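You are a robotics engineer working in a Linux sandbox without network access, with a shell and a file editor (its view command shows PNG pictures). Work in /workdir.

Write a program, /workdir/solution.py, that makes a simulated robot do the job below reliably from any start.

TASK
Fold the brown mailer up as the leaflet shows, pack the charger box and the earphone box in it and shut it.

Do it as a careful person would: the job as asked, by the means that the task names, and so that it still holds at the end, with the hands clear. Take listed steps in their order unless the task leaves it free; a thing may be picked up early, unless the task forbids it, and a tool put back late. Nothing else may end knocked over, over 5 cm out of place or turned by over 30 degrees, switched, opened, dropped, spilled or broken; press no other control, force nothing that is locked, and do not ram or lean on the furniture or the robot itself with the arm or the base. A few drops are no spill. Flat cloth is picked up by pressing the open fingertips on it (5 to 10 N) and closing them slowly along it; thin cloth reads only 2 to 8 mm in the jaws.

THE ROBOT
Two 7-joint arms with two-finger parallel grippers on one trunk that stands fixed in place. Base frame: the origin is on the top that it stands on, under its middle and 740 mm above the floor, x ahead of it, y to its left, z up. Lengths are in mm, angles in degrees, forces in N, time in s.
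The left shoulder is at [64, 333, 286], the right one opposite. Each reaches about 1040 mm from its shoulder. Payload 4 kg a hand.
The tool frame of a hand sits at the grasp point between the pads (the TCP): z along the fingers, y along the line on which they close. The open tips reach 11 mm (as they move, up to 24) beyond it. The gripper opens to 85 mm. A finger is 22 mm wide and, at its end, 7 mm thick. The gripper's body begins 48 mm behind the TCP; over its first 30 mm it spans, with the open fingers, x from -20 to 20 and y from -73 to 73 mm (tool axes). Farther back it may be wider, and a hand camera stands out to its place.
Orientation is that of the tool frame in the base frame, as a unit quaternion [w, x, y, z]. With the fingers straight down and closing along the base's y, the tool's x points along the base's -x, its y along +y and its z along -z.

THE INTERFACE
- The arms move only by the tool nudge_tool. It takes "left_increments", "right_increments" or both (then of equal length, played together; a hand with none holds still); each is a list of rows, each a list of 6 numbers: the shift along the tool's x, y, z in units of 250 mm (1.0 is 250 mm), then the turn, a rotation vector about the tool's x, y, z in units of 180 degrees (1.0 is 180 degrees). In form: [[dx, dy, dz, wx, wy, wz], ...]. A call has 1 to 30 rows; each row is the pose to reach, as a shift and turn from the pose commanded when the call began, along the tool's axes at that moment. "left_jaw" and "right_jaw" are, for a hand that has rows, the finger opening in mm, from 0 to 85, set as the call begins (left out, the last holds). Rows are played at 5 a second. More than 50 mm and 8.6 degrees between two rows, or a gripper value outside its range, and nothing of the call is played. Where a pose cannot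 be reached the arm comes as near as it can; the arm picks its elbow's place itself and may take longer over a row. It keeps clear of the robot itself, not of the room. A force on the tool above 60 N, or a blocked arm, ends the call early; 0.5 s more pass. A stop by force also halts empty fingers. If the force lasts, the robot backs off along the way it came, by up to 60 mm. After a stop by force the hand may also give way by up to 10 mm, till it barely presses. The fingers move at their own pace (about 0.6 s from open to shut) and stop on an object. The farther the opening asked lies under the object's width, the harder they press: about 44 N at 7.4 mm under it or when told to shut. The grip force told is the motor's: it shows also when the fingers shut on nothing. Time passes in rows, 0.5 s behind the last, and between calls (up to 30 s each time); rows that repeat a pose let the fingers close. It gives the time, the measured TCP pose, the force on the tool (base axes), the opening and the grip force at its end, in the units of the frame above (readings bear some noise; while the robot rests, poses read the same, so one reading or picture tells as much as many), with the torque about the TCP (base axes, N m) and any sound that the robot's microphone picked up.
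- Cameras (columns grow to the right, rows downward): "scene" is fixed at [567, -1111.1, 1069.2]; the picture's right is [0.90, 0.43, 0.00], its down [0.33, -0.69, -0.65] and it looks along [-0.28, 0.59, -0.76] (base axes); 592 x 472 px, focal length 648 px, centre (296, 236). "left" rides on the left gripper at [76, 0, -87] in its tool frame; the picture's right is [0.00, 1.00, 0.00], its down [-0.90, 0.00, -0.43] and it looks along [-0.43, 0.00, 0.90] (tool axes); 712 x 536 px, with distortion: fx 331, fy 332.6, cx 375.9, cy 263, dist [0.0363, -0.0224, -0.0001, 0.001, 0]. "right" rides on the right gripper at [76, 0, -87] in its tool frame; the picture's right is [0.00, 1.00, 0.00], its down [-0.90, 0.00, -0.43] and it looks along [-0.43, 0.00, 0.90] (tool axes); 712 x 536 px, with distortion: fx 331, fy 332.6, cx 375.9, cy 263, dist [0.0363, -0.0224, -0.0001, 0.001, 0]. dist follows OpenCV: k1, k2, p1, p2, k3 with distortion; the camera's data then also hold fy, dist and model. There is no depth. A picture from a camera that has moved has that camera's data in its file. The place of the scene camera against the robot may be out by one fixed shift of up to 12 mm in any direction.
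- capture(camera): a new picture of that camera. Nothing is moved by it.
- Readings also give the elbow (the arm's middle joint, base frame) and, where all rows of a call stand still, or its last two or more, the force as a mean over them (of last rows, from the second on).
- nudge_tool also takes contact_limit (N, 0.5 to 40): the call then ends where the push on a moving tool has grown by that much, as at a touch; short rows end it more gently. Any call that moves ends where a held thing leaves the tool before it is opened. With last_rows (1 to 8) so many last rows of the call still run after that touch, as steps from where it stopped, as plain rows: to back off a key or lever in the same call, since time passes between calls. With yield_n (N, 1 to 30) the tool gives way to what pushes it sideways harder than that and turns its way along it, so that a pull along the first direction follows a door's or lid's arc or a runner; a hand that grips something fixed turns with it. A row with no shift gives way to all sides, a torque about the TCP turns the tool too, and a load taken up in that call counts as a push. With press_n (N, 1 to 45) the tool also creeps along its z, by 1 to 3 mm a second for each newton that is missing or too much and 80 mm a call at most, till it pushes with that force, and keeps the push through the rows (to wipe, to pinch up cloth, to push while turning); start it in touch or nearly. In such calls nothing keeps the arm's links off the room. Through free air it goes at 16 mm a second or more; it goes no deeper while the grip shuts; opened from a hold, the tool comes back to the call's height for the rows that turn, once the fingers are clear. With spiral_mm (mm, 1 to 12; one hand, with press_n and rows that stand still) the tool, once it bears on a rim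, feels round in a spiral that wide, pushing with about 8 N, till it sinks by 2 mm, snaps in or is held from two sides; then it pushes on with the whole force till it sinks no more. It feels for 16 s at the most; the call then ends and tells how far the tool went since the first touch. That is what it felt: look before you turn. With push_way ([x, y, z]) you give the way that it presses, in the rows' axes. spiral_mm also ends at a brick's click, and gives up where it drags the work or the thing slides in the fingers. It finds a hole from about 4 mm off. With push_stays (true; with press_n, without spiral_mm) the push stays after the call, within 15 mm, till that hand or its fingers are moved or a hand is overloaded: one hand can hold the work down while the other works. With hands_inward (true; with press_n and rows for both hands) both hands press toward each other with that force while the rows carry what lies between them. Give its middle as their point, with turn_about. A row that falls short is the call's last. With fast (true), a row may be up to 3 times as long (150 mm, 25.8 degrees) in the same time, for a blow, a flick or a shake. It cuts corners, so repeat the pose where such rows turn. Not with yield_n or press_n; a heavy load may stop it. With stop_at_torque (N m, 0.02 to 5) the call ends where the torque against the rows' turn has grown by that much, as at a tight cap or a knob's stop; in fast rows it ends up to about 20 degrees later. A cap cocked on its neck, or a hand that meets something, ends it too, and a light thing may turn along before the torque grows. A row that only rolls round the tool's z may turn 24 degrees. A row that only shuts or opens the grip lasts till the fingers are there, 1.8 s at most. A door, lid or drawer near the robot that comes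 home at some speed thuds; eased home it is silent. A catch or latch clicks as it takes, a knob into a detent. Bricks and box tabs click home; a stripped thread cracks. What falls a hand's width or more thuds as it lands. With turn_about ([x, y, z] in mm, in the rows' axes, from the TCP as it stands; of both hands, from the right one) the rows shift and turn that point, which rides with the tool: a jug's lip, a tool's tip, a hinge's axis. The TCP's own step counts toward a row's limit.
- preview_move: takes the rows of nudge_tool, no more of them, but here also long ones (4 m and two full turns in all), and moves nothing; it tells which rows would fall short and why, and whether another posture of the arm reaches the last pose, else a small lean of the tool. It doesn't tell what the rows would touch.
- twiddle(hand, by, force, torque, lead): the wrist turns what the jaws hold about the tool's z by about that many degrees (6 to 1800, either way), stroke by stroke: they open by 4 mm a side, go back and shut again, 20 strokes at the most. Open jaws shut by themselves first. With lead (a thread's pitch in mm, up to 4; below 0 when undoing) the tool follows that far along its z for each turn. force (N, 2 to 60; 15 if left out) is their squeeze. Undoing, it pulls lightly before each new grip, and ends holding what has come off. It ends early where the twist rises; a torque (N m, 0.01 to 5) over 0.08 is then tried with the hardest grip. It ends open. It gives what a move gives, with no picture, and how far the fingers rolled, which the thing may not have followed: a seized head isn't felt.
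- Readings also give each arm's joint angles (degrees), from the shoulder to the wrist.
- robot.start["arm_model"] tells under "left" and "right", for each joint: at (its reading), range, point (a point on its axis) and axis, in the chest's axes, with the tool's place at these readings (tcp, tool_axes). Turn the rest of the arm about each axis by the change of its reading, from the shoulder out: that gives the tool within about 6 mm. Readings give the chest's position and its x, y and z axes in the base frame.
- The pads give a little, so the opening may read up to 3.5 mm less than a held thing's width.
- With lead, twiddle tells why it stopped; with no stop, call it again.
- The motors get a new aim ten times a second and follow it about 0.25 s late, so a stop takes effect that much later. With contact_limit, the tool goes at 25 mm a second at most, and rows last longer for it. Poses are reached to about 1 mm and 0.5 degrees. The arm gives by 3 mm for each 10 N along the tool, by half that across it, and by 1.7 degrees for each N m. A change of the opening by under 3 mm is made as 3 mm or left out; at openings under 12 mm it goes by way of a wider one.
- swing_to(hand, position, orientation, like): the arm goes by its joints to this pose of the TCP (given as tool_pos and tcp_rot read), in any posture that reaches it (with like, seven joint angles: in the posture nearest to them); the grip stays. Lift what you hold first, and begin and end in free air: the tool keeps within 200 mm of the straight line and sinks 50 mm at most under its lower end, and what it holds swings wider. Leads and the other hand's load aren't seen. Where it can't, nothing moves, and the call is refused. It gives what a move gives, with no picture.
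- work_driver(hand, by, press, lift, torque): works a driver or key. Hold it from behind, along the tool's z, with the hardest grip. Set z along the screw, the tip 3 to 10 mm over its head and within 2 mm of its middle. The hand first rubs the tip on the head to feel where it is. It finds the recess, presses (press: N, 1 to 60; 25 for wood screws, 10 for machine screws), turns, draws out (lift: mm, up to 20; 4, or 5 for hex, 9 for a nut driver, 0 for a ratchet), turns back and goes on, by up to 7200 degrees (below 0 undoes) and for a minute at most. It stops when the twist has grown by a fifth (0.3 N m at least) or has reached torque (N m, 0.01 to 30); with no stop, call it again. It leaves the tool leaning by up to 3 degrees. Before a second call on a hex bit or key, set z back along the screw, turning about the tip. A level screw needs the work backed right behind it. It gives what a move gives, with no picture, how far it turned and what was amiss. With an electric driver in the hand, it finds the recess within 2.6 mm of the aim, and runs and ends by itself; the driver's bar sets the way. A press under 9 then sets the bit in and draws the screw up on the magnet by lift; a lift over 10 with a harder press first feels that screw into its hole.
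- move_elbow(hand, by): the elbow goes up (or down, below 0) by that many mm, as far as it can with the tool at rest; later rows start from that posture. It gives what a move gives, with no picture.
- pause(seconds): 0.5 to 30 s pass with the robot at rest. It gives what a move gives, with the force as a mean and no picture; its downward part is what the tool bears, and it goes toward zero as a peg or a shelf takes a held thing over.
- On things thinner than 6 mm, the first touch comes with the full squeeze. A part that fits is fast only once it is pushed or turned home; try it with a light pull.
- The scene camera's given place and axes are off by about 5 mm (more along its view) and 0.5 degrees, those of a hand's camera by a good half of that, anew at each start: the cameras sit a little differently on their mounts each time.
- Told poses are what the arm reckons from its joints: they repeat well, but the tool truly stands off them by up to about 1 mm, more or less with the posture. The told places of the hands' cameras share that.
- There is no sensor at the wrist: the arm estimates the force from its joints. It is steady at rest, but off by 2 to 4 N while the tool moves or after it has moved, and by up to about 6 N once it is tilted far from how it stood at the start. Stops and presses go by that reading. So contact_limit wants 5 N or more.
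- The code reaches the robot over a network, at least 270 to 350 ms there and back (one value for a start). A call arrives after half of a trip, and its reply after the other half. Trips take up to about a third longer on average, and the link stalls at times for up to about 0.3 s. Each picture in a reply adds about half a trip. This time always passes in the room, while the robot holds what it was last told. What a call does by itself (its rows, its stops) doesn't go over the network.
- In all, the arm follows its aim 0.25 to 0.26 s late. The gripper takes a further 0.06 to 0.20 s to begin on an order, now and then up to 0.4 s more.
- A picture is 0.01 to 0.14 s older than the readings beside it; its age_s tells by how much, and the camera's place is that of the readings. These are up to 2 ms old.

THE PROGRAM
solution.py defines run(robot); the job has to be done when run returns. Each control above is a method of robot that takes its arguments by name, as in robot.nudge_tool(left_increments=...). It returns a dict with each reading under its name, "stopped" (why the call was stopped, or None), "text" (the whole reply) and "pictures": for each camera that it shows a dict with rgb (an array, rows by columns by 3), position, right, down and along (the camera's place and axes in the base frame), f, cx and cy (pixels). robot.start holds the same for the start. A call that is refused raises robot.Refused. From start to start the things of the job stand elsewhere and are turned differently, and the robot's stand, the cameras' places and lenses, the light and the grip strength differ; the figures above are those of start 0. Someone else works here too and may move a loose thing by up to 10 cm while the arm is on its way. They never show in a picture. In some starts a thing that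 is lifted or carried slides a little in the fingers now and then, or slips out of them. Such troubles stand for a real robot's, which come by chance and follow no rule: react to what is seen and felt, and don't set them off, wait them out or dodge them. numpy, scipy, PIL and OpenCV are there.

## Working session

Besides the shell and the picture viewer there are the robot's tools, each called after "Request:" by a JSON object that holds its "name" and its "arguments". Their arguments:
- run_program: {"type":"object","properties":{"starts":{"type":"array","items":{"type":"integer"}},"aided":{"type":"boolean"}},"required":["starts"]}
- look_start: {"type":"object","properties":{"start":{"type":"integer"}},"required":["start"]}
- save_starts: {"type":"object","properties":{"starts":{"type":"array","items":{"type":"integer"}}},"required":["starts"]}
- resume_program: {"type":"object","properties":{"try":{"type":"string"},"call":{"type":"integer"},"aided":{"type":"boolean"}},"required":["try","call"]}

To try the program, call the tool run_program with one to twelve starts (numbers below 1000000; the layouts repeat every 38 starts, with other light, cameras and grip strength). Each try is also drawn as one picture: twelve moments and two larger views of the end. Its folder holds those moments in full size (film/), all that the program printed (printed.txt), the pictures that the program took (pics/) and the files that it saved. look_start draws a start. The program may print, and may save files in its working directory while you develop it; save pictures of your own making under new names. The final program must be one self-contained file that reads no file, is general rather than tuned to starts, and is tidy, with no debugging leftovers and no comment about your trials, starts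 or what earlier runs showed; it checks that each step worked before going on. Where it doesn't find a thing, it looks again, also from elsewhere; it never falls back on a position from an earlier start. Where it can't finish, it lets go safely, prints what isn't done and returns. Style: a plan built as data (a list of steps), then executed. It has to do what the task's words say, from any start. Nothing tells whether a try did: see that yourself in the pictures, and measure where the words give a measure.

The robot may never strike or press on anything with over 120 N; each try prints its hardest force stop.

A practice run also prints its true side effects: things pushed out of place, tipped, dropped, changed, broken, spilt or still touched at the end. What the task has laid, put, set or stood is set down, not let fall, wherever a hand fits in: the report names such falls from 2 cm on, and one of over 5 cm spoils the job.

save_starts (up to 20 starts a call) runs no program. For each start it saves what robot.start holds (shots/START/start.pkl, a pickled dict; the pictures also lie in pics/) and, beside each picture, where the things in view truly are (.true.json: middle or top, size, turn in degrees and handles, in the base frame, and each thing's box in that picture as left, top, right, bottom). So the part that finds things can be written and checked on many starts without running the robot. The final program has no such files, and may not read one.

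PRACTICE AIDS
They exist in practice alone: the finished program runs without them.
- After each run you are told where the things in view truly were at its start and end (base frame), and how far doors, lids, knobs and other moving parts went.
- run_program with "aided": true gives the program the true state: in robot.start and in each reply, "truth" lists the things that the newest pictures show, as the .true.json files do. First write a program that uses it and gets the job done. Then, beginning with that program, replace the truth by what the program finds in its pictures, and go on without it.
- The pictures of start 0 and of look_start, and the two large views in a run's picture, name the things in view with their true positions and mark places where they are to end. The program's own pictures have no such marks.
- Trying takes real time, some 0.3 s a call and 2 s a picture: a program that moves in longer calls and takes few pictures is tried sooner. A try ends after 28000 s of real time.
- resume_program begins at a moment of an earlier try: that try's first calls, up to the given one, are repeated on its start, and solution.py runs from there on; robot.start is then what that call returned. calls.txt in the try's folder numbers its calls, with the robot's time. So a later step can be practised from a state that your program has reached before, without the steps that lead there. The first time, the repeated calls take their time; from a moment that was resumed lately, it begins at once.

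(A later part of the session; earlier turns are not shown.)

```bash
cd /workdir; cat src/p1_robot.py src/p2_world.py
```

```text
"""Fold the brown mailer, pack the charger box and the earphone box, and shut it.

Lengths are in mm and angles in degrees.  A hand's pose is seven numbers: the place of the
closed fingertips (x, y, z), the heading of the tool's x axis, the lean of the tool's body
away from the vertical (toward x, toward y) and the opening of the jaws.
"""
import itertools
import re
from dataclasses import dataclass, field, replace

import cv2
import numpy as np
from scipy.optimize import least_squares
from scipy.sparse import coo_matrix
from scipy.sparse.csgraph import dijkstra
from scipy.spatial import ConvexHull
from scipy.spatial.transform import Rotation

# ---------------------------------------------------------------- geometry

X, Y, Z, YAW, LEAN_X, LEAN_Y, JAW = range(7)
UP = np.array([0.0, 0.0, 1.0])


def sin(angle):
    return np.sin(np.radians(angle))


def cos(angle):
    return np.cos(np.radians(angle))


def heading(x, y):
    return np.degrees(np.arctan2(y, x))


def wrap(angle):
    return (angle + 180.0) % 360.0 - 180.0


def norm(vectors):
    return np.sqrt(np.einsum("...i,...i", vectors, vectors))


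def stack(*parts):
    return np.stack(np.broadcast_arrays(*parts), -1).astype(float)


def turned(xy, angle):
    c, s = cos(angle), sin(angle)
    return stack(c * xy[..., 0] - s * xy[..., 1], s * xy[..., 0] + c * xy[..., 1])


def to_base(place, points):
    """Points given in the frame of a place on the table (x, y, heading), in the base frame."""
    xy = turned(points, place[..., 2]) + place[..., :2]
    return stack(xy[..., 0], xy[..., 1], points[..., 2])


def to_local(place, points):
    xy = turned(points[..., :2] - place[..., :2], -place[..., 2])
    return stack(xy[..., 0], xy[..., 1], points[..., 2])


def pose(x, y, z, yaw, lean=0.0, toward=0.0, jaw=0.0):
    return stack(x, y, z, yaw, lean * cos(toward), lean * sin(toward), jaw)


def placed(place, poses):
    """Hand poses given in the frame of a place, in the base frame."""
    tip = to_base(place, poses[..., :3])
    lean = turned(poses[..., LEAN_X:JAW], place[..., 2])
    return stack(tip[..., 0], tip[..., 1], tip[..., 2], poses[..., YAW] + place[..., 2],
                 lean[..., 0], lean[..., 1], poses[..., JAW])


def shifted(poses, x=0.0, y=0.0, z=0.0):
    return poses + np.array([x, y, z, 0, 0, 0, 0])


def with_jaw(poses, jaw):
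    poses = poses.copy()
    poses[..., JAW] = jaw
    return poses


def hand_axes(poses):
    """The tool's x axis, its side and its way from the fingertips to the wrist, as rows."""
    lean = np.hypot(poses[..., LEAN_X], poses[..., LEAN_Y])
    toward = heading(poses[..., LEAN_X], poses[..., LEAN_Y])
    up = stack(sin(lean) * cos(toward), sin(lean) * sin(toward), cos(lean))
    ahead = stack(cos(toward) * cos(lean), sin(toward) * cos(lean), -sin(lean))
    aside = stack(-sin(toward), cos(toward), 0.0)
    c, s = cos(poses[..., YAW] - toward)[..., None], sin(poses[..., YAW] - toward)[..., None]
    return np.stack([c * ahead + s * aside, c * aside - s * ahead, up], -2)


def tool_frame(hand_pose):
    """The TCP and the rotation matrix of the tool frame."""
    x, side, up = hand_axes(hand_pose)
    return hand_pose[:3] + TIP * up, np.stack([x, -side, -up], 1)


def pose_of(tcp, quaternion, jaw):
    matrix = Rotation.from_quat(np.roll(quaternion, -1)).as_matrix()
    up = -matrix[:, 2]
    lean, toward = np.degrees(np.arccos(min(up[2], 1.0))), heading(up[0], up[1])
    unturned = hand_axes(pose(0, 0, 0, 0, lean, toward))
    yaw = heading(matrix[:, 0] @ unturned[0], matrix[:, 0] @ unturned[1])
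    return pose(*(np.asarray(tcp) - TIP * up), yaw, lean, toward, jaw)


def box_gap(points, low, high):
    """Signed distance from points to an axis-aligned box."""
    out = np.maximum(low - points, points - high)
    return norm(np.maximum(out, 0.0)) + np.minimum(out.max(-1), 0.0)


def rod_gap(points, start, end):
    along = end - start
    share = np.clip((points - start) @ along / (along @ along), 0.0, 1.0)
    return norm(points - start - share[..., None] * along)


# ---------------------------------------------------------------- the robot's body

HANDS = ("left", "right")
OTHER = {"left": "right", "right": "left"}
SIGN = {"left": 1.0, "right": -1.0}
SHOULDER = {hand: np.array([60.0, 330.0 * SIGN[hand], 286.0]) for hand in HANDS}
UPPER_ARM, FOREARM, HAND_LENGTH = 421.0, 314.0, 335.0
TIP = 24.0                                  # from the TCP to the closed fingertips

# Balls that cover a hand: x, side, height, radius, sideways shift for each mm of opening.
HAND_BALLS = np.array(
    [(0, s * y, h, r, s * k) for s in (1, -1) for y, h, r, k in (
        (1, 13, 13, 0.53), (4, 34, 14, 0.5), (22, 60, 18, 0.3), (41, 86, 20, 0.1),
        (22, 108, 24, 0.05))]
    + [(80, 0, 122, 23, 0), (52, 0, 140, 18, 0), (58, 22, 175, 25, 0), (58, -22, 175, 25, 0),
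       (-42, 0, 124, 22, 0), (0, 0, 148, 42, 0), (0, 0, 192, 42, 0), (0, 0, 238, 42, 0),
       (0, 0, 286, 45, 0), (0, 0, 335, 50, 0)], float)
FOREARM_SHARES = np.array([0.25, 0.5, 0.75, 1.0])
UPPER_ARM_SHARES = np.array([0.2, 0.4, 0.6, 0.8])
RADII = np.r_[HAND_BALLS[:, 3], 46, 46, 48, 58, 50, 50, 50, 50]
IN_HAND = len(HAND_BALLS)
ELBOW = IN_HAND + len(FOREARM_SHARES) - 1

# Rods that cover what stands still: start, end, radius.
STAND = [(np.array(a, float), np.array(b, float), r) for a, b, r in (
    ((60, 330, 0), (60, 330, 290), 52), ((60, -330, 0), (60, -330, 290), 52),
    ((0, 0, 0), (0, 0, 50), 48), ((-70, 0, 95), (42, 0, 95), 32),
    ((-10, 0, 90), (-125, 0, 620), 24), ((-90, 0, 680), (-60, 0, 690), 80))]


def hand_balls(poses, axes=None):
    axes = hand_axes(poses) if axes is None else axes
    spread = HAND_BALLS[:, 1] + HAND_BALLS[:, 4] * poses[..., JAW, None]
    return poses[..., None, :3] + stack(HAND_BALLS[:, 0], spread, HAND_BALLS[:, 2]) @ axes


def posture(hand, poses):
    """With the elbow up: the arm's balls, its room to the joints' limits, its last joint."""
    axes = hand_axes(poses)
    up = axes[..., 2, :]
    wrist = poses[..., :3] + HAND_LENGTH * up
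    span = wrist - SHOULDER[hand]
    length = norm(span)
    way = heading(span[..., 0], span[..., 1])
    out = np.hypot(span[..., 0], span[..., 1])
    bend = (UPPER_ARM ** 2 + length ** 2 - FOREARM ** 2) / (2 * UPPER_ARM * length)
    rise = heading(out, span[..., 2]) + np.degrees(np.arccos(np.clip(bend, -1, 1)))
    elbow = SHOULDER[hand] + UPPER_ARM * stack(cos(rise) * cos(way), cos(rise) * sin(way),
                                               sin(rise))
    forearm = (wrist - elbow) / norm(wrist - elbow)[..., None]
    across = stack(-sin(way), cos(way), 0.0)
    tilt = -(up * forearm).sum(-1)
    joint6 = np.degrees(np.arccos(np.clip(tilt, -1, 1)))
    joint5 = heading(-(up * np.cross(across, forearm)).sum(-1), -(up * across).sum(-1))
    joint7 = heading((axes[..., 0, :] * forearm).sum(-1), (axes[..., 1, :] * forearm).sum(-1))
    room = np.min([length - 250, 728 - length, out - 110, 2 * (114 - joint6), 3 * (joint6 - 6),
                   115 - np.abs(joint5), 1.5 * (170 - np.abs(joint7)), 3 * (150 - np.abs(way))], 0)
    balls = np.concatenate([
        hand_balls(poses, axes),
        wrist[..., None, :] + FOREARM_SHARES[:, None] * (elbow - wrist)[..., None, :],
        elbow[..., None, :] + UPPER_ARM_SHARES[:, None] * (SHOULDER[hand] - elbow)[..., None, :]],
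        -2)
    return balls, room, joint7


def stand_gap(balls):
    """The gap from an arm's hand and forearm to the arms' bases and the mast."""
    moving = slice(0, IN_HAND + len(FOREARM_SHARES))
    return np.min([(rod_gap(balls[..., moving, :], a, b) - RADII[moving]).min(-1) - r
                   for a, b, r in STAND], 0)


def mutual_gap(one, other):
    square = ((one ** 2).sum(-1)[..., :, None] + (other ** 2).sum(-1)[..., None, :]
              - 2 * one @ np.swapaxes(other, -1, -2))
    gaps = np.sqrt(np.maximum(square, 0.0))
    return (gaps - RADII[:one.shape[-2], None] - RADII[:other.shape[-2]]).min((-1, -2))


def way_from_base(hand, poses):
    wrist = poses[..., :3] + HAND_LENGTH * hand_axes(poses)[..., 2, :] - SHOULDER[hand]
    return heading(wrist[..., 0], wrist[..., 1])


def unwound(hand, hand_pose, twist=None):
    """The same pose, its heading counted so that the wrist's dead angle is never crossed."""
    hand_pose = hand_pose.copy()
    twist = posture(hand, hand_pose)[2] if twist is None else twist
    near = way_from_base(hand, hand_pose) - twist
    hand_pose[YAW] = near + wrap(hand_pose[YAW] - near)
    return hand_pose


def steps_between(start, end, step, turn):
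    change = end - start
    return int(np.ceil(max(norm(change[:3]) / step, norm(change[LEAN_X:JAW]) / turn,
                           norm(change[YAW:JAW]) / turn, 1e-6)))


def dense(keys, step=45.0, turn=8.0):
    """Poses along straight lines through the keys, without the first key."""
    path = []
    for start, end in zip(keys, keys[1:]):
        count = steps_between(start, end, step, turn)
        path += [start + (end - start) * (k + 1) / count for k in range(count)]


class Halt(Exception):
    """The step at hand can't go on."""


class Arms:
    """Plays hand poses on the robot and keeps track of what each hand was last told."""

    def __init__(self, robot):
        self.robot = robot
        self.reading = robot.start
        self.told = {hand: self.measured(hand) for hand in HANDS}
        for hand in HANDS:
            self.told[hand][JAW] = min(self.told[hand][JAW], 85.0)
        self.sounds = []

    def measured(self, hand):
        found = pose_of(self.reading[hand + "_tool_pos"], self.reading[hand + "_tcp_rot"],
                        self.gap(hand))
        return unwound(hand, found, SIGN[hand] * self.reading[hand + "_joint angles"][6])

    def gap(self, hand):
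        return self.reading[hand + "_finger_gap"]

    def force(self, hand):
        return np.array(self.reading[hand + "_contact_force"])

    def lag(self, hand):
        """How far the fingertips are kept from where they were told to be."""
        return (self.told[hand] - self.measured(hand))[:3]

    def settle(self, hand):
        """In free air, count from where the hand truly is."""
        self.told[hand][:JAW] = self.measured(hand)[:JAW]

    def take(self, reply):
        self.reading = reply
        if reply.get("sound"):
            self.sounds.append(str(reply["sound"]))

    def rows(self, hand, path):
        tcp, matrix = tool_frame(self.told[hand])
        frames = [tool_frame(p) for p in path]
        return [np.r_[(p - tcp) @ matrix / 250,
                      Rotation.from_matrix(matrix.T @ m).as_rotvec() / np.pi].tolist()
                for p, m in frames]

    def play(self, paths, excuses=4, **options):
        """Play dense paths, one a hand.  Returns why they were stopped, or None.

        The robot also stops where parted fingers merely part from the card; that is excused.
        """
        count = max(len(path) for path in paths.values())
        paths = {hand: path[np.minimum(np.arange(count), len(path) - 1)]
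                 for hand, path in paths.items()}
        start = 0
        while start < count:
            end = min(start + 30, count)
            for hand, path in paths.items():
                same = ((path[start:end, JAW] == path[start, JAW])
                        & (np.abs(path[start:end, YAW] - path[start, YAW]) < 140))
                end = start + (len(same) if same.all() else int(same.argmin()))
            call = dict(options)
            for hand, path in paths.items():
                call[hand + "_increments"] = self.rows(hand, path[start:end])
                if path[start, JAW] != self.told[hand][JAW]:
                    call[hand + "_jaw"] = float(path[start, JAW])
            self.take(self.robot.nudge_tool(**call))
            stopped = self.reading["stopped"]
            for hand, path in paths.items():
                self.told[hand] = path[end - 1].copy()
                if stopped or f"{hand} hand out of reach" in self.reading["text"]:
                    self.settle(hand)
            brushed = re.search(r"row (\d+) \((\w+) hand\): the held thing left", stopped or "")
            if brushed and self.told[brushed[2]][JAW] > 0 and excuses:
                rest = {hand: self.path(hand, path[start + int(brushed[1]) - 1:])
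                        for hand, path in paths.items()}
                return self.play(rest, excuses - 1, **options)
            if stopped:
                return stopped
            start = end
        return None

    def path(self, hand, keys, step=45.0, turn=8.0):
        """A dense path from the hand's pose through the keys; the jaws change at once."""
        path, last = [], self.told[hand]
        for key in np.reshape(keys, (-1, 7)):
            key = unwound(hand, key)
            path.append(with_jaw(dense([last, key], step, turn), key[JAW]))
            last = key
        return np.concatenate(path)

    def move(self, hand, keys, step=45.0, turn=8.0, **options):
        return self.play({hand: self.path(hand, keys, step, turn)}, **options)

    def push(self, hand, keys, way, force, **options):
        """Go through the keys while pushing that way with that force."""
        way = tool_frame(self.told[hand])[1].T @ way
        stopped = self.move(hand, keys, press_n=force, push_way=way.tolist(), **options)
        self.settle(hand)
        return stopped

    def wait(self, seconds):
        self.take(self.robot.pause(seconds=seconds))


# ---------------------------------------------------------------- the things
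# The mailer's own frame: u to the right, v toward the lid, from the middle of its floor.

@dataclass
class Panel:
    parent: str
    hinge: np.ndarray       # a point of its crease on the flat blank
    outward: float          # heading from the crease to its free end
    outline: np.ndarray

    def __post_init__(self):
        self.hinge = np.array([*self.hinge, CARD / 2])
        self.outline = np.array([(u, v, CARD / 2) for u, v in self.outline], float)
        self.sides = ConvexHull(self.outline[:, :2]).equations

    def gap(self, points):
        """Distance from points, given on the flat blank, to the panel."""
        aside = (points[..., :2] @ self.sides[:, :2].T + self.sides[:, 2]).max(-1)
        return np.hypot(np.maximum(aside, 0), points[..., 2] - CARD / 2) - CARD / 2


def mirrored(half):
    return half + [(-u, v) for u, v in reversed(half)]


def blank():
    """The panels of the flat blank, parents first."""
    panels = {
        "floor": Panel("", (0, 0), 0, mirrored([(98.3, -56.5), (98.3, 56.5)])),
        "front wall": Panel("floor", (0, -56.5), -90, mirrored(
            [(0, -109), (7, -112), (10, -119), (95, -119), (95, -56.5)])),
        "back wall": Panel("floor", (0, 56.5), 90, mirrored([(95, 56.5), (95, 119.4)])),
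        "lid": Panel("back wall", (0, 119.4), 90, mirrored([(86.9, 119.4), (86.9, 228.9)])),
        "flap": Panel("lid", (0, 228.9), 90, mirrored(
            [(84, 228.9), (84, 268), (79, 280), (67, 285)]))}
    ear = [(95, 59), (145, 59), (145, 102), (123, 117), (95, 117)]
    for side, s in SIDES.items():
        def add(name, parent, hinge, outline):
            panels[f"{side} {name}"] = Panel(parent, (s * hinge, 0), 90 - 90 * s,
                                             [(s * u, v) for u, v in outline])
        add("front ear", "front wall", 95, [(u, -v) for u, v in ear])
        add("back ear", "back wall", 95, ear)
        add("wing", "lid", 86.9, [(86.9, 121), (100, 124.4), (117, 136.4), (132, 154.4),
                                  (143, 171.4), (143, 203), (86.9, 222)])
        add("outer wall", "floor", 98.3, [(98.3, -57), (161.3, -57), (161.3, 57), (98.3, 57)])
        add("wall top", f"{side} outer wall", 161.3,
            [(161.3, -54), (168.2, -54), (168.2, 54), (161.3, 54)])
        add("inner wall", f"{side} wall top", 168.2,
            [(168.2, -53), (230, -51), (230, 51), (168.2, 53)])
    return panels


CARD = 3.0
SIDES = {"left": -1, "right": 1}
PANELS = blank()
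FLAT = {name: 0.0 for name in PANELS}
BOXES = {"charger box": np.array([98.0, 52.0, 20.0]), "earphone box": np.array([78.0, 50.0, 18.0])}
TRAY = np.array([98.3, 56.5, 63.0])          # half sizes and height
TABLE = np.array([700.0, 375.0])            # half sizes; the wall runs along its +y edge
LEAFLET = np.array([210.0, 96.5, 265.0])    # half sizes and height; it faces -y
LEAFLET_RAKE = 30.0                         # its board leans back by this much


def panel_frames(folds):
    """For each panel, the rotation and shift that take it from the flat blank to its place."""
    frames = {"": (np.eye(3), np.zeros(3))}
    for name, panel in PANELS.items():
        axis = np.array([sin(panel.outward), -cos(panel.outward), 0.0])
        turn = cv2.Rodrigues(axis * np.radians(folds[name]))[0]
        matrix, shift = frames[panel.parent]
        frames[name] = matrix @ turn, matrix @ (panel.hinge - turn @ panel.hinge) + shift
    return frames


def outlines(folds):
    frames = panel_frames(folds)
    return {name: panel.outline @ frames[name][0].T + frames[name][1]
            for name, panel in PANELS.items()}


def card_gap(points, folds, names=PANELS):
    """The distance from points, given in the mailer's frame, to those panels."""
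    frames = panel_frames(folds)
    return np.min([PANELS[name].gap((points - frames[name][1]) @ frames[name][0])
                   for name in names], 0)


def hand_gap(balls, folds, names=PANELS):
    """The gap from a hand's balls, given in the mailer's frame, to those panels."""
    return (card_gap(balls, folds, names) - RADII[:IN_HAND]).min(-1)


def behind_card(points, eye, folds):
    """Which points the card hides from an eye; all is given in the mailer's frame."""
    hidden = np.zeros(np.broadcast(points, eye).shape[:-1], bool)
    for name, (matrix, shift) in list(panel_frames(folds).items())[1:]:
        p, e = ((q - shift) @ matrix - CARD / 2 * UP for q in (points, eye))
        crosses = p[..., 2] * e[..., 2] < 0
        share = p[..., 2] / np.where(crosses, p[..., 2] - e[..., 2], 1)
        sides = PANELS[name].sides
        through = (p + share[..., None] * (e - p))[..., :2]
        hidden |= crosses & ((through @ sides[:, :2].T + sides[:, 2]).max(-1) < 1.5)
    return hidden


def card_points(folds):
    """Points all round the panels' edges."""
    points = []
    for outline in outlines(folds).values():
        for a, b in zip(outline, np.roll(outline, -1, 0)):
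            points += list(np.linspace(a, b, int(norm(b - a) // 35) + 1, endpoint=False))
    return thinned(np.array(points), 18)


def thinned(points, spacing):
    return points[np.unique(np.round(points / spacing), axis=0, return_index=True)[1]]


@dataclass
class Scene:
    """Where things stand; each place is x, y and a heading."""
    table: np.ndarray = None
    leaflet: np.ndarray = None
    mailer: np.ndarray = None
    folds: dict = field(default_factory=FLAT.copy)
    boxes: dict = field(default_factory=dict)       # those that lie on the table
    packed: dict = field(default_factory=dict)      # those in the tray, in the mailer's frame

    def room_gap(self, points):
        """Distance from points to the wall and the leaflet."""
        gap = TABLE[1] - to_local(self.table, points)[..., 1]
        if self.leaflet is None:
            return gap
        p = to_local(self.leaflet, points)
        board = p[..., 2] * sin(LEAFLET_RAKE) - (p[..., 1] + LEAFLET[1]) * cos(LEAFLET_RAKE)
        return np.minimum(gap, np.maximum(board, box_gap(p, -LEAFLET, LEAFLET)))

    def box_gap(self, points, name):
        half = BOXES[name] * [0.5, 0.5, 1.0]
        return box_gap(to_local(self.boxes[name], points), -half, half)

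    def inset(self, points):
        """How far points lie within the table's edges."""
        return (TABLE - np.abs(to_local(self.table, points)[..., :2])).min(-1)

    def reach(self, hand, poses):
        """For poses of a hand: its arm's balls, the room that it has, its last joint."""
        balls, room, twist = posture(hand, poses)
        near = room > -15
        some = balls[near]
        room[near] = np.min([room[near], stand_gap(some) - 8,
                             (self.room_gap(some) - RADII).min(-1) - 8], 0)
        return balls, room, twist
```

```bash
cd /workdir; cat src/p3_steps.py
```

```text
# ---------------------------------------------------------------- the steps of the job
# All poses here are in the mailer's frame.  One hand works, the other holds the card down.

@dataclass
class Stroke:
    keys: np.ndarray
    step: float = 12.0      # mm a row
    dwell: float = 0.0      # seconds to stay at its end
    bears: float = 0.0      # the force with which it bears on an edge of the card
    toward: float = 0.0     # the heading of that force
    exact: bool = False     # whether to make up at its end for what the arms give way
    tilt: float = 0.0       # by how much the holding hand raises the mailer's right end
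    presses: float = 0.0    # the force with which it presses down at its end
    unless: tuple = None    # a panel and an angle: once that is reached, it is left out

    def __post_init__(self):
        self.keys = np.reshape(self.keys, (-1, 7))


@dataclass
class Fold:
    """A step that folds panels: the ways to work it, and where the card may be held."""
    name: str
    ways: list              # each a list of strokes that begins and ends in free air
    holds: np.ndarray
    sets: dict              # the angles at which it leaves its panels
    goal: dict              # for the panels to check: the least angle, and a good one
    passes: list = ()       # angles on the way, of which the holding hand keeps clear
    spare: list = ()        # panels of which the working hand keeps clear
    line: tuple = None      # the heading of its hardest push, and how far aside it may be held
    slides: float = 0.0     # how far it may draw the mailer forward
    anew: object = None     # makes the step again for the folds that a failed attempt has left

    def prepare(self, before):
        """Work out which ways go with which holds, given the folds made before."""
        self.before, self.after = before, {**before, **self.sets}
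        paths = [dense(np.concatenate([s.keys for s in way]), 14, 8) for way in self.ways]
        self.samples = np.array([path[spread_out(path, 6)] for path in paths])
        holding = hand_balls(self.holds)
        coming = hand_balls(np.array([drawn_back(self.holds, by) for by in range(0, 81, 16)]))
        clear = np.min(
            [holding_gap(coming, self.holds, before, PANELS).min(0)]
            + [holding_gap(holding, self.holds, {**before, **angles}, PANELS)
               for angles in (self.sets, *self.passes)], 0)
        self.fits = np.array([mutual_gap(hand_balls(path)[:, None], holding).min(0)
                              for path in paths]) - ARMS_APART
        if self.spare:
            states = before, {**before, "back wall": before["back wall"] - 10}
            gaps = [[min(hand_gap(hand_balls(path), folds, self.spare).min() for folds in states)]
                    for path in paths]
            self.fits = np.minimum(self.fits, 4 * np.array(gaps) - 6)
        aside = np.zeros(self.fits.shape)
        if self.line:
            offsets = turned(self.holds - np.array([way[1].keys[0] for way in self.ways])[:, None],
                             -self.line[0])[..., 1]
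            aside = np.where(pinches(self.holds), 20, 36 * np.abs(offsets) / self.line[1])
        self.fits = np.minimum(self.fits, np.minimum(5 * clear + 5, 4 * (44 - aside)))
        ways, holds = self.fits.max(1) > 0, self.fits.max(0) > 0
        self.ways = [way for way, good in zip(self.ways, ways) if good]
        self.samples, self.holds = self.samples[ways], self.holds[holds]
        self.fits = self.fits[ways][:, holds]
        self.awkward = 0.05 * (2 * norm(self.samples[..., LEAN_X:JAW]).min(-1)[:, None]
                               + norm(self.holds[:, LEAN_X:JAW]) + aside[ways][:, holds])

    def rooms(self, scene, places):
        return best_ways(scene, self, places)[:, 0]


ARMS_APART = 14.0
HOLD_FORCE, HOLD_OPENING = 34.0, 44.0
GRIP_HEIGHT, GRIP_OPENING = 26.0, 34.0
WALL_BEND, WALL_DWELL = 148.0, 12.0     # a wall bent over this far springs back to upright


def spread_out(path, count):
    """Indices of a few poses that stand for a whole path."""
    marks = hand_balls(path)[:, [0, -1]].reshape(len(path), -1)
    chosen = [int(path[:, Z].argmin())]
    while len(chosen) < count:
        chosen.append(int(norm(marks[:, None] - marks[chosen]).min(1).argmax()))
    return sorted(chosen)


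def pinches(holds):
    return holds[..., JAW] == GRIP_OPENING


def backs(holds):
    return holds[..., JAW] == 0


def holding_gap(balls, holds, folds, names):
    """The gap from a holding hand to the raised panels, but for the one that it holds."""
    raised = [name for name, outline in outlines(folds).items()
              if name in names and outline[:, 2].max() > 8]
    return np.min([hand_gap(balls, folds, [name])
                   + 99 * (pinches(holds) & (name == "front wall"))
                   + 8 * (backs(holds) & (name == "back wall")) for name in raised]
                  + [np.full(balls.shape[:-2], 99.0)], 0)


def drawn_back(poses, by):
    """The same poses, drawn back along the tool."""
    poses = poses.copy()
    poses[..., :3] += by * hand_axes(poses)[..., 2, :]
    return poses


def holds_at(spots, leans=None, opening=HOLD_OPENING):
    """Poses that set both parted fingertips on the card, with the hand leaning all ways."""
    leans = leans or [(lean, toward) for lean in (0, 16, 30)
                      for toward in range(0, 360 if lean else 180, 30)]
    return np.array([pose(u, v, 8 * sin(lean) - 1, toward + yaw, lean, toward, opening)
                     for u, v in spots for lean, toward in leans for yaw in (0, 180)])


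def grips_on(name, spots, leans):
    """Poses that pinch the upright front wall or flap, leaning along it."""
    v = PANELS[name].hinge[1]
    return np.array([pose(u, v, GRIP_HEIGHT, yaw, lean, 0, GRIP_OPENING) for u in spots
                     for lean in leans for yaw in (0, 180)])


def holds_in_tray(s):
    """Pinches on the front wall, toward one end of the tray."""
    return grips_on("front wall", (0, s * 25, s * 52), s * np.array([-24, -12, 0, 12, 24, 36]))


def tilted(hold, angle):
    """A pinch on the front wall, moved so that it tips the mailer up on one end."""
    rise = (hold[X] + 120 * np.sign(angle)) * sin(angle)
    return shifted(hold, x=-hold[Z] * sin(angle), z=rise) - angle * np.eye(7)[LEAN_X]


def pressing(hand, hold, depth):
    """The pose to ask for so that the arm, giving way by that depth, bears straight down."""
    outward = hold[:2] - SHOULDER[hand][:2]
    return shifted(hold, *(-0.3 * depth * outward / norm(outward)), -depth)


@dataclass
class Blade:
    """The shut fingers set across a crease; they touch the card with their inner edge."""
    origin: tuple           # a point of the crease
    outward: float
    camera_out: bool
    along: float            # lean along the crease

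    def at(self, out, z, lean=0.0):
        """The pose with that edge so far out from the crease, the hand leaning outward."""
        tilt = turned(stack(lean, self.along), self.outward)
        key = stack(0, 0, 0, self.outward + (0 if self.camera_out else 180),
                    tilt[..., 0], tilt[..., 1], 0)
        across = hand_axes(key)[..., 0, :] * (1 if self.camera_out else -1)
        edge = to_base(np.array([*self.origin, self.outward]), stack(out, 0, z))
        tip = edge + 11 * across + UP * 7 * abs(sin(self.along))
        return key * np.ones(tip.shape[:-1] + (1,)) + np.pad(tip, [(0, 0)] * (tip.ndim - 1) + [(0, 4)])

    def on(self, angle, radius, lean=0.0):
        """The pose with that edge on the underside of a panel folded to that angle."""
        return self.at(*underside(angle, radius), lean)


def underside(angle, radius):
    return (radius * cos(angle) + CARD / 2 * sin(angle),
            radius * sin(angle) + CARD / 2 * (1 - cos(angle)))


def blades(origins, outward, alongs=(-20, 0, 20)):
    return [Blade(origin, outward, camera_out, along) for origin in origins
            for camera_out in (True, False) for along in alongs]


def pick_up(name, blade, length, force):
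    """Strokes that lift a flat panel by friction, let it sink back and get the fingers under."""
    turn = np.r_[0, 0, 0, 0, 1, 2, 4, np.arange(7, 39, 3.5)]
    clear = length + 10
    return [Stroke([blade.at(clear, 45), blade.at(clear, 10)], 30),
            Stroke([blade.at(clear, -1), blade.at(length, -1)], 4),
            Stroke(shifted(blade.on(turn, length), z=-1), bears=force, toward=blade.outward + 180,
                   unless=(name, 10)),
            Stroke([blade.at(clear, 16), blade.at(clear, 2), blade.at(length - 3, 2)], 10)]


def crease(name, blade, length, force, most, dwell, lean):
    """Fold a flat panel over to that angle and let it spring back."""
    rising, over = np.arange(20, 91, 10), np.linspace(90, most, 10)
    out, z = underside(rising, length)
    back = np.linspace(most, 80, 6)
    leaning = lambda angle: lean * np.clip((angle - 80) / 50, 0, 1)
    return pick_up(name, blade, length, force) + [
        Stroke(np.r_[blade.at(out - 2, z - 14), blade.on(over, length - 13, leaning(over))],
               12, dwell, exact=True),
        Stroke(np.r_[blade.on(back, length - 13, leaning(back)),
                     [blade.at(length, length - 13), blade.at(length, length + 30)]], 18)]


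def crease_step(name, length, force, spots, most, dwell, rest, goal, held):
    panel = PANELS[name]
    origins = [panel.hinge[:2] + spot for spot in np.array(spots, float)]
    ways = [crease(name, blade, length, force, most, dwell, lean)
            for blade in blades(origins, panel.outward) for lean in (0, 18)[:1 + (most > 120)]]
    return Fold(name, ways, holds_at(held), {name: rest}, {name: goal},
                [{name: 120}, {name: most}], line=(panel.outward, 32))


def flap_step():
    return crease_step("flap", 56, 13, [(-35, 0), (0, 0), (35, 0)], 108, 0, 55, (30, 40),
                       [(u, 145) for u in (-30, 0, 30)])


def front_step():
    step = crease_step("front wall", 62.5, 14, [(-32, 0), (32, 0)], WALL_BEND, WALL_DWELL, 90,
                       (65, 80), [(u, 25) for u in (-30, 0, 30)])
    step.sets.update({f"{side} front ear": -15 for side in SIDES})
    return step


def holds_on_sides():
    """Holds on the flat side panels, beyond the sweep of the wings."""
    return np.concatenate([
        holds_at([(s * 168, 0), (s * 188, 0)], [(0, 0)] + [
            (lean, 90 - 90 * s + turn) for lean in (14, 28) for turn in (-45, 0, 45)], 62)
        for s in SIDES.values()])


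def raise_step(folds=FLAT):
    """Draw the lid up by its flap, so that the back wall stays raised."""
    ways, raised = [], folds["back wall"]
    for s, along, yaw in itertools.product(SIDES.values(), (-24, -12, 0, 12), (0, 180)):
        def grip(angle, jaw=0.0):
            lean = -0.25 * np.asarray(angle, float)
            return stack(s * 50, 56.5 + 171.5 * cos(angle) + GRIP_HEIGHT * sin(lean),
                         171.5 * sin(angle) + GRIP_HEIGHT * cos(lean), yaw, s * along, lean, jaw)
        start, end = grip(raised, GRIP_OPENING), grip(50, GRIP_OPENING)
        edge = shifted(drawn_back(start, 16), y=28)
        ways.append([Stroke([drawn_back(edge, 42), edge, start], 15), Stroke(grip(raised)),
                     Stroke(grip(np.linspace(raised + 8, 98, 11)), 14, 4),
                     Stroke(grip([82, 66, 50]), 20), Stroke(end), Stroke(drawn_back(end, 60), 20)])
    return Fold("lid", ways, holds_on_sides(), {"back wall": 48, "flap": 45}, {"back wall": (30, 36)},
                [{"back wall": 98}], line=(90, 135), anew=raise_step)


def back_step():
    """Get behind the back wall and push it over, lid and all."""
    turn = np.linspace(75, WALL_BEND, 10)
    push, radial = stack(0, -sin(turn), cos(turn)), stack(0, cos(turn), sin(turn))
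    ways = []
    for s, along, yaw in itertools.product(SIDES.values(), (-24, -12, 0, 12), (0, 180)):
        arc = stack(0, 0, 0, yaw, s * along, np.interp(turn, (85, WALL_BEND), (34, 10)), 0)
        arc = touching(arc, [s * 72, 56.5, CARD / 2] + 52 * radial, push)
        behind = shifted(arc[0], y=62, z=-26)
        ways.append([Stroke([shifted(behind, y=45, z=45), behind], 25),
                     Stroke(arc, 12, WALL_DWELL, exact=True),
                     Stroke([*arc[::-1], shifted(arc[0], y=30, z=45)], 16)])
    sets = {"back wall": 90, **{f"{side} back ear": -15 for side in SIDES}}
    return Fold("back wall", ways, holds_on_sides(), sets, {"back wall": (70, 80)},
                [{"back wall": angle} for angle in (70, 110, 130, WALL_BEND)], line=(90, 120))


FINGERS = np.array([(x, y, h) for x in (-11, 11) for y, h in
                    ((7, 0), (-7, 0), (13, 6), (-13, 6), (13, 30), (-13, 30))], float)


def touching(poses, spots, ways):
    """These poses, moved so that the shut fingers push the card that way at those spots."""
    width = (FINGERS @ hand_axes(poses) * ways[..., None, :]).sum(-1).max(-1) + CARD / 2
    poses[..., :3] = spots - ways * width[..., None]
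    return poses


def swing_step(name, radius, height, dwell, goal, spare):
    """Push an ear or a wing round its upright crease."""
    hinge = PANELS[name].hinge
    s, e = np.sign(hinge[X]), -1 if "front" in name else 1
    turn = np.r_[0, 0, np.arange(30, 150, 20), 162]
    radius = np.interp(turn, (0, 90), (radius + 7, radius))
    push = stack(-s * sin(turn), -e * cos(turn), 0)
    spot = stack(hinge[X] + s * radius * cos(turn), e * (56.5 - radius * sin(turn)), height)
    spot[0] -= 34 * push[0]
    out, along = 90 - 90 * s, -90 * e
    swing = lambda share: np.interp(turn, (20, 150), (out, out + share * wrap(along - out)))
    leans = [(0, 0), (18, out), (18, 90), (18, -90), (20, swing(1)), (28, swing(1))]
    arcs = [pose(0 * turn, 0, 0, yaw, lean, toward)
            for yaw in range(0, 360, 45) for lean, toward in leans]
    arcs += [pose(0, 0, 0, swing(roll) + yaw, np.interp(turn, (30, 110), leans), swing(share))
             for leans in ((30, 24), (38, 26), (45, 32)) for share in (0.75, 1)
             for roll in (0.5, 1) for yaw in (-25, 0, 25)]
    ways = []
    for arc in arcs:
        arc = touching(arc, spot, push)
        away = shifted(arc[4], s * 8)
        ways.append([Stroke([drawn_back(arc[0], 65), arc[0]], 30), Stroke(arc, 12, dwell),
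                     Stroke([*arc[:4:-1], away, drawn_back(away, 65)], 20)])
    return Fold(name, ways, holds_in_tray(-s), {name: 90}, {name: goal}, spare=spare)


def ear_step(side, end):
    return swing_step(f"{side} {end} ear", 36, {"front": 27, "back": 16}[end], 2, (55, 70),
                      ["lid", "flap", f"{side} wing"])


def wing_step(side):
    return swing_step(f"{side} wing", 42, 116, 8, (70, 82), ["lid", "flap"])


def side_step(side):
    """Get under a side, crease it, roll it over the ears and press its tabs into their slots."""
    s, ways = SIDES[side], []
    for (yaw, forward), lean in itertools.product(((-90, 14), (-90, 22), (90, 30)), (18, 26)):
        def shut(*path):
            """Poses of the shut fingers: u, z and the lean outward."""
            u, z, out = np.array(path, float).T
            v = np.interp(z, (30, 70), (-6, -26))
            return stack(s * u, v, z + 11 * sin(forward) - 2, yaw, s * out, -forward, 0)

        def astride(*path):
            """Poses of the parted fingers: the outer tip's u and z, the lean, the opening."""
            u, z, out, jaw = np.array(path, float).T
            keys = shut(*zip(u - jaw / 2 * cos(out), z + jaw / 2 * sin(out), out))
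            return drawn_back(with_jaw(keys, jaw), -shortfall(jaw)[:, None])

        beside, behind, pushed = (pose(s * u, v, 128, yaw, 28, 90 - 90 * s)
                                  for u, v in ((205, 110), (120, 126), (120, 47)))
        upright = [Stroke([shifted(beside, y=-90), beside, shifted(behind, s * 30, 14), behind], 28),
                   Stroke(pushed, 14, 1),
                   Stroke([shifted(pushed, y=36), shifted(beside, y=-20), shifted(beside, y=-90)], 22)]
        creasing = [
            Stroke(shut((275, 70, lean), (262, 7, lean)), 25),
            Stroke(shut((229, 7, lean), (227, 18, lean)), 10, tilt=6.5 * s),
            Stroke(shut((208, 38, lean), (158, 90, lean), (125, 101, 18), (94, 102, 14), (69, 92, 6),
                        (54, 72, 0), (50, 54, 0), (49, 31, 0), (54, 19, 0)), 12, 3),
            Stroke(shut((48, 34, 0), (48, 70, 0), (70, 100, 8), (120, 112, 18), (165, 115, 30)), 22)]
        ways.append([
            *(replace(stroke, unless=(f"{side} outer wall", 22)) for stroke in upright + creasing),
            *upright,
            Stroke(astride((189, 98, 35, 53))),
            Stroke(astride((151, 43, 35, 53), (128, 48, 30, 53), (112, 48, 22, 53), (102, 46, 12, 53),
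                           (101, 25, 0, 53), (101, 11, 0, 53), (101, 10, 0, 38), (101, 9, 0, 24)), 11),
            Stroke(shut((95.5, 8, 0))),
            Stroke(astride((110, 9, 0, 30), (110, 82, 0, 30)), 16),
            Stroke(shut((94, 80, 0), (94, 69, 0)), 6, presses=34),
            Stroke(drawn_back(shut((94, 69, 0)), 50), 20)])
    names = [f"{side} {part}" for part in ("outer wall", "wall top", "inner wall")]
    return Fold(f"{side} side", ways, holds_in_tray(-s), dict.fromkeys(names, 90),
                {names[0]: (78, 78)}, spare=["front wall", "lid", "flap"])


def shortfall(opening):
    """By how much parted fingertips fall short of shut ones."""
    return 13 * (opening / 85) ** 2.2


def backstops():
    """Poses that set the shut fingers behind the back wall."""
    leans = [(lean, toward) for lean in (26, 38) for toward in range(30, 151, 30)]
    keys = np.array([pose(u, 0, 0, yaw, *lean) for u in (-50, 0, 50) for lean in leans
                     for yaw in range(0, 360, 45)])
    return touching(keys, stack(keys[:, X], 57, 42), np.array([[0.0, -1.0, 0.0]]))


def on_lid(lid, radius):
    """The v and z of the lid's outer face at that distance from its crease."""
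    return stack(56.5 - radius * sin(lid) + CARD / 2 * cos(lid),
                 64.4 + radius * cos(lid) + CARD / 2 * sin(lid))


def shut_step(folds={"lid": 0.0, "flap": 45.0}):
    """Set the fingers astride the lid and its flap, tuck that in and press the lid home."""
    opening, lid, flap = 60.0, min(folds["lid"], 48), folds["flap"]
    lids = np.r_[lid, np.linspace(lid, 54, 7), 59, 66]
    total = lids + np.r_[flap, np.interp(range(7), (0, 1, 3, 6), (flap, 66, 90, 115)), 115, 113]
    outer = stack(cos(total), sin(total))
    front = (on_lid(lids, 109.5) - CARD / 2 * stack(cos(lids), sin(lids))
             + 41 * turned(outer, 90) + CARD / 2 * outer)
    front[0] += 30 * outer[0]
    under = ((on_lid(lids, 0) - front) * stack(cos(lids), sin(lids))).sum(-1)
    lean = np.maximum(lids - np.degrees(np.arccos(np.clip(under / opening, -1, 1))), -8)
    rear = np.r_[front + opening * stack(cos(lean), sin(lean)),
                 on_lid(np.array([69, 75, 83, 91.5]), np.array([70, 80, 80, 80]))]
    lean = np.r_[lean, 6, 4, 2, 0]
    middle = rear - opening / 2 * stack(cos(lean), sin(lean))
    ways = []
    for u, along, yaw in itertools.product((-40, 0, 40), (-14, 0, 14), (0, 180)):
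        keys = stack(u, middle[:, 0], middle[:, 1] + 11 * abs(sin(along)), yaw, along, -lean, opening)
        keys = drawn_back(keys, -shortfall(opening))
        ways.append([Stroke([drawn_back(keys[0], 30), keys[0]], 25), Stroke(keys[1:-6], 10),
                     Stroke(keys[-6:], 7, 15, exact=True), Stroke(shifted(keys[-1], y=-20, z=75), 10)])
    return Fold("shut", ways, backstops(), {"lid": 90, "flap": 90}, {"lid": (80, 84)},
                line=(90, 30), slides=35, anew=shut_step)


BOX_OPENING = 74.0
BOX_GRIPS = np.array([stack(along, 0, 5 + 0.3 * abs(side), yaw, lean, side, BOX_OPENING)
                      for along in (0, -14, 14, -27, 27) for lean in (0, -12, 12, -24, 24, -36, 36)
                      for side in (0, -10, 10) for yaw in (0, 180)])


LOAD_RADIUS = 11.0


def load_of(name, grip):
    """Points all round a held box, along the hand's axes."""
    half = BOXES[name] / 2 - [7, 7, 0]
    points = np.array([(x, y, 1) for x in np.linspace(-1, 1, 5) for y in (-1, 0, 1)]) * half
    return (points - grip[:3]) @ hand_axes(grip).T


class Pack:
    """A step that sets a box down in the tray, lengthwise from front to back."""
    grips = np.array([pose(along, 0, 5.5, 0, lean, 0, BOX_OPENING)
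                      for along, lean in ((0, 25), (-3, 29), (5, 20))])
    anew = None

    def __init__(self, name, u, aside=None):
        self.name, self.u, self.aside = name, u, aside

    def strokes(self, grip):
        """Lower the box, let it go and, if another is to follow, push it aside."""
        width = BOXES[self.name][1]
        down = with_jaw(shifted(placed(np.array([self.u, 0.0, -90.0]), grip), z=CARD), 0)
        over, home = shifted(down, y=-3, z=76), shifted(down, y=6)
        free = with_jaw(home, width + 8)
        way = [Stroke([shifted(over, y=-50, z=6), over], 15),
               Stroke([shifted(down, y=-3, z=45), shifted(down, z=8), down, home], 7),
               Stroke(free), Stroke(shifted(free, y=-8, z=32), 12)]
        if self.aside:
            start, end = (shifted(down, edge - width / 2 - 13 - self.u, 3)
                          for edge in (self.u - 7, self.aside))
            way += [Stroke([shifted(start, z=26), start, end, shifted(end, -8)], 8)]
        last = way[-1].keys[-1]
        return way + [Stroke([shifted(last, y=-12, z=45), shifted(last, y=-60, z=95)], 20)]

    def prepare(self, before):
        self.before = self.after = before
        paths = [dense(np.concatenate([s.keys for s in self.strokes(grip)]), 14, 8)
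                 for grip in self.grips]
        self.samples = np.array([path[spread_out(path, 5)] for path in paths])

    def choices(self, scene, places):
        """The room that each hand has for each grip at each place, taking the box included."""
        rooms = np.array([scene.reach(hand, placed(places[:, None, None], self.samples))[1].min(-1)
                          for hand in HANDS]).swapaxes(0, 1)
        if self.name in scene.boxes:
            rooms = np.minimum(rooms, [grip_room(scene, hand, self.name, self.grips) for hand in HANDS])
        lying = lying_room(scene, places, card_points(self.before))
        return np.minimum(rooms, 2 * lying[:, None, None] + 6) - np.arange(len(self.grips))

    def rooms(self, scene, places):
        return in_chunks(lambda some: self.choices(scene, some).max((1, 2)), places, 500)


def make_plan(scene):
    """The steps of the job.  First comes whichever edge is easier to raise: it is the handle."""
    edges = [flap_step(), front_step()]
    for step in edges:
        step.prepare(FLAT)
    flap, front = (step.rooms(scene, scene.mailer[None])[0] for step in edges)
    steps = [
        *([front_step(), flap_step()] if front > flap else [flap_step(), front_step()]),
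        raise_step(), back_step(),
        ear_step("right", "back"), ear_step("right", "front"), side_step("right"),
        ear_step("left", "back"), ear_step("left", "front"), side_step("left"),
        wing_step("left"), wing_step("right"),
        Pack("charger box", 24, aside=48), Pack("earphone box", -26),
        shut_step()]
    folds = FLAT
    for step in steps:
        step.prepare(folds)
        folds = step.after
    return steps
```

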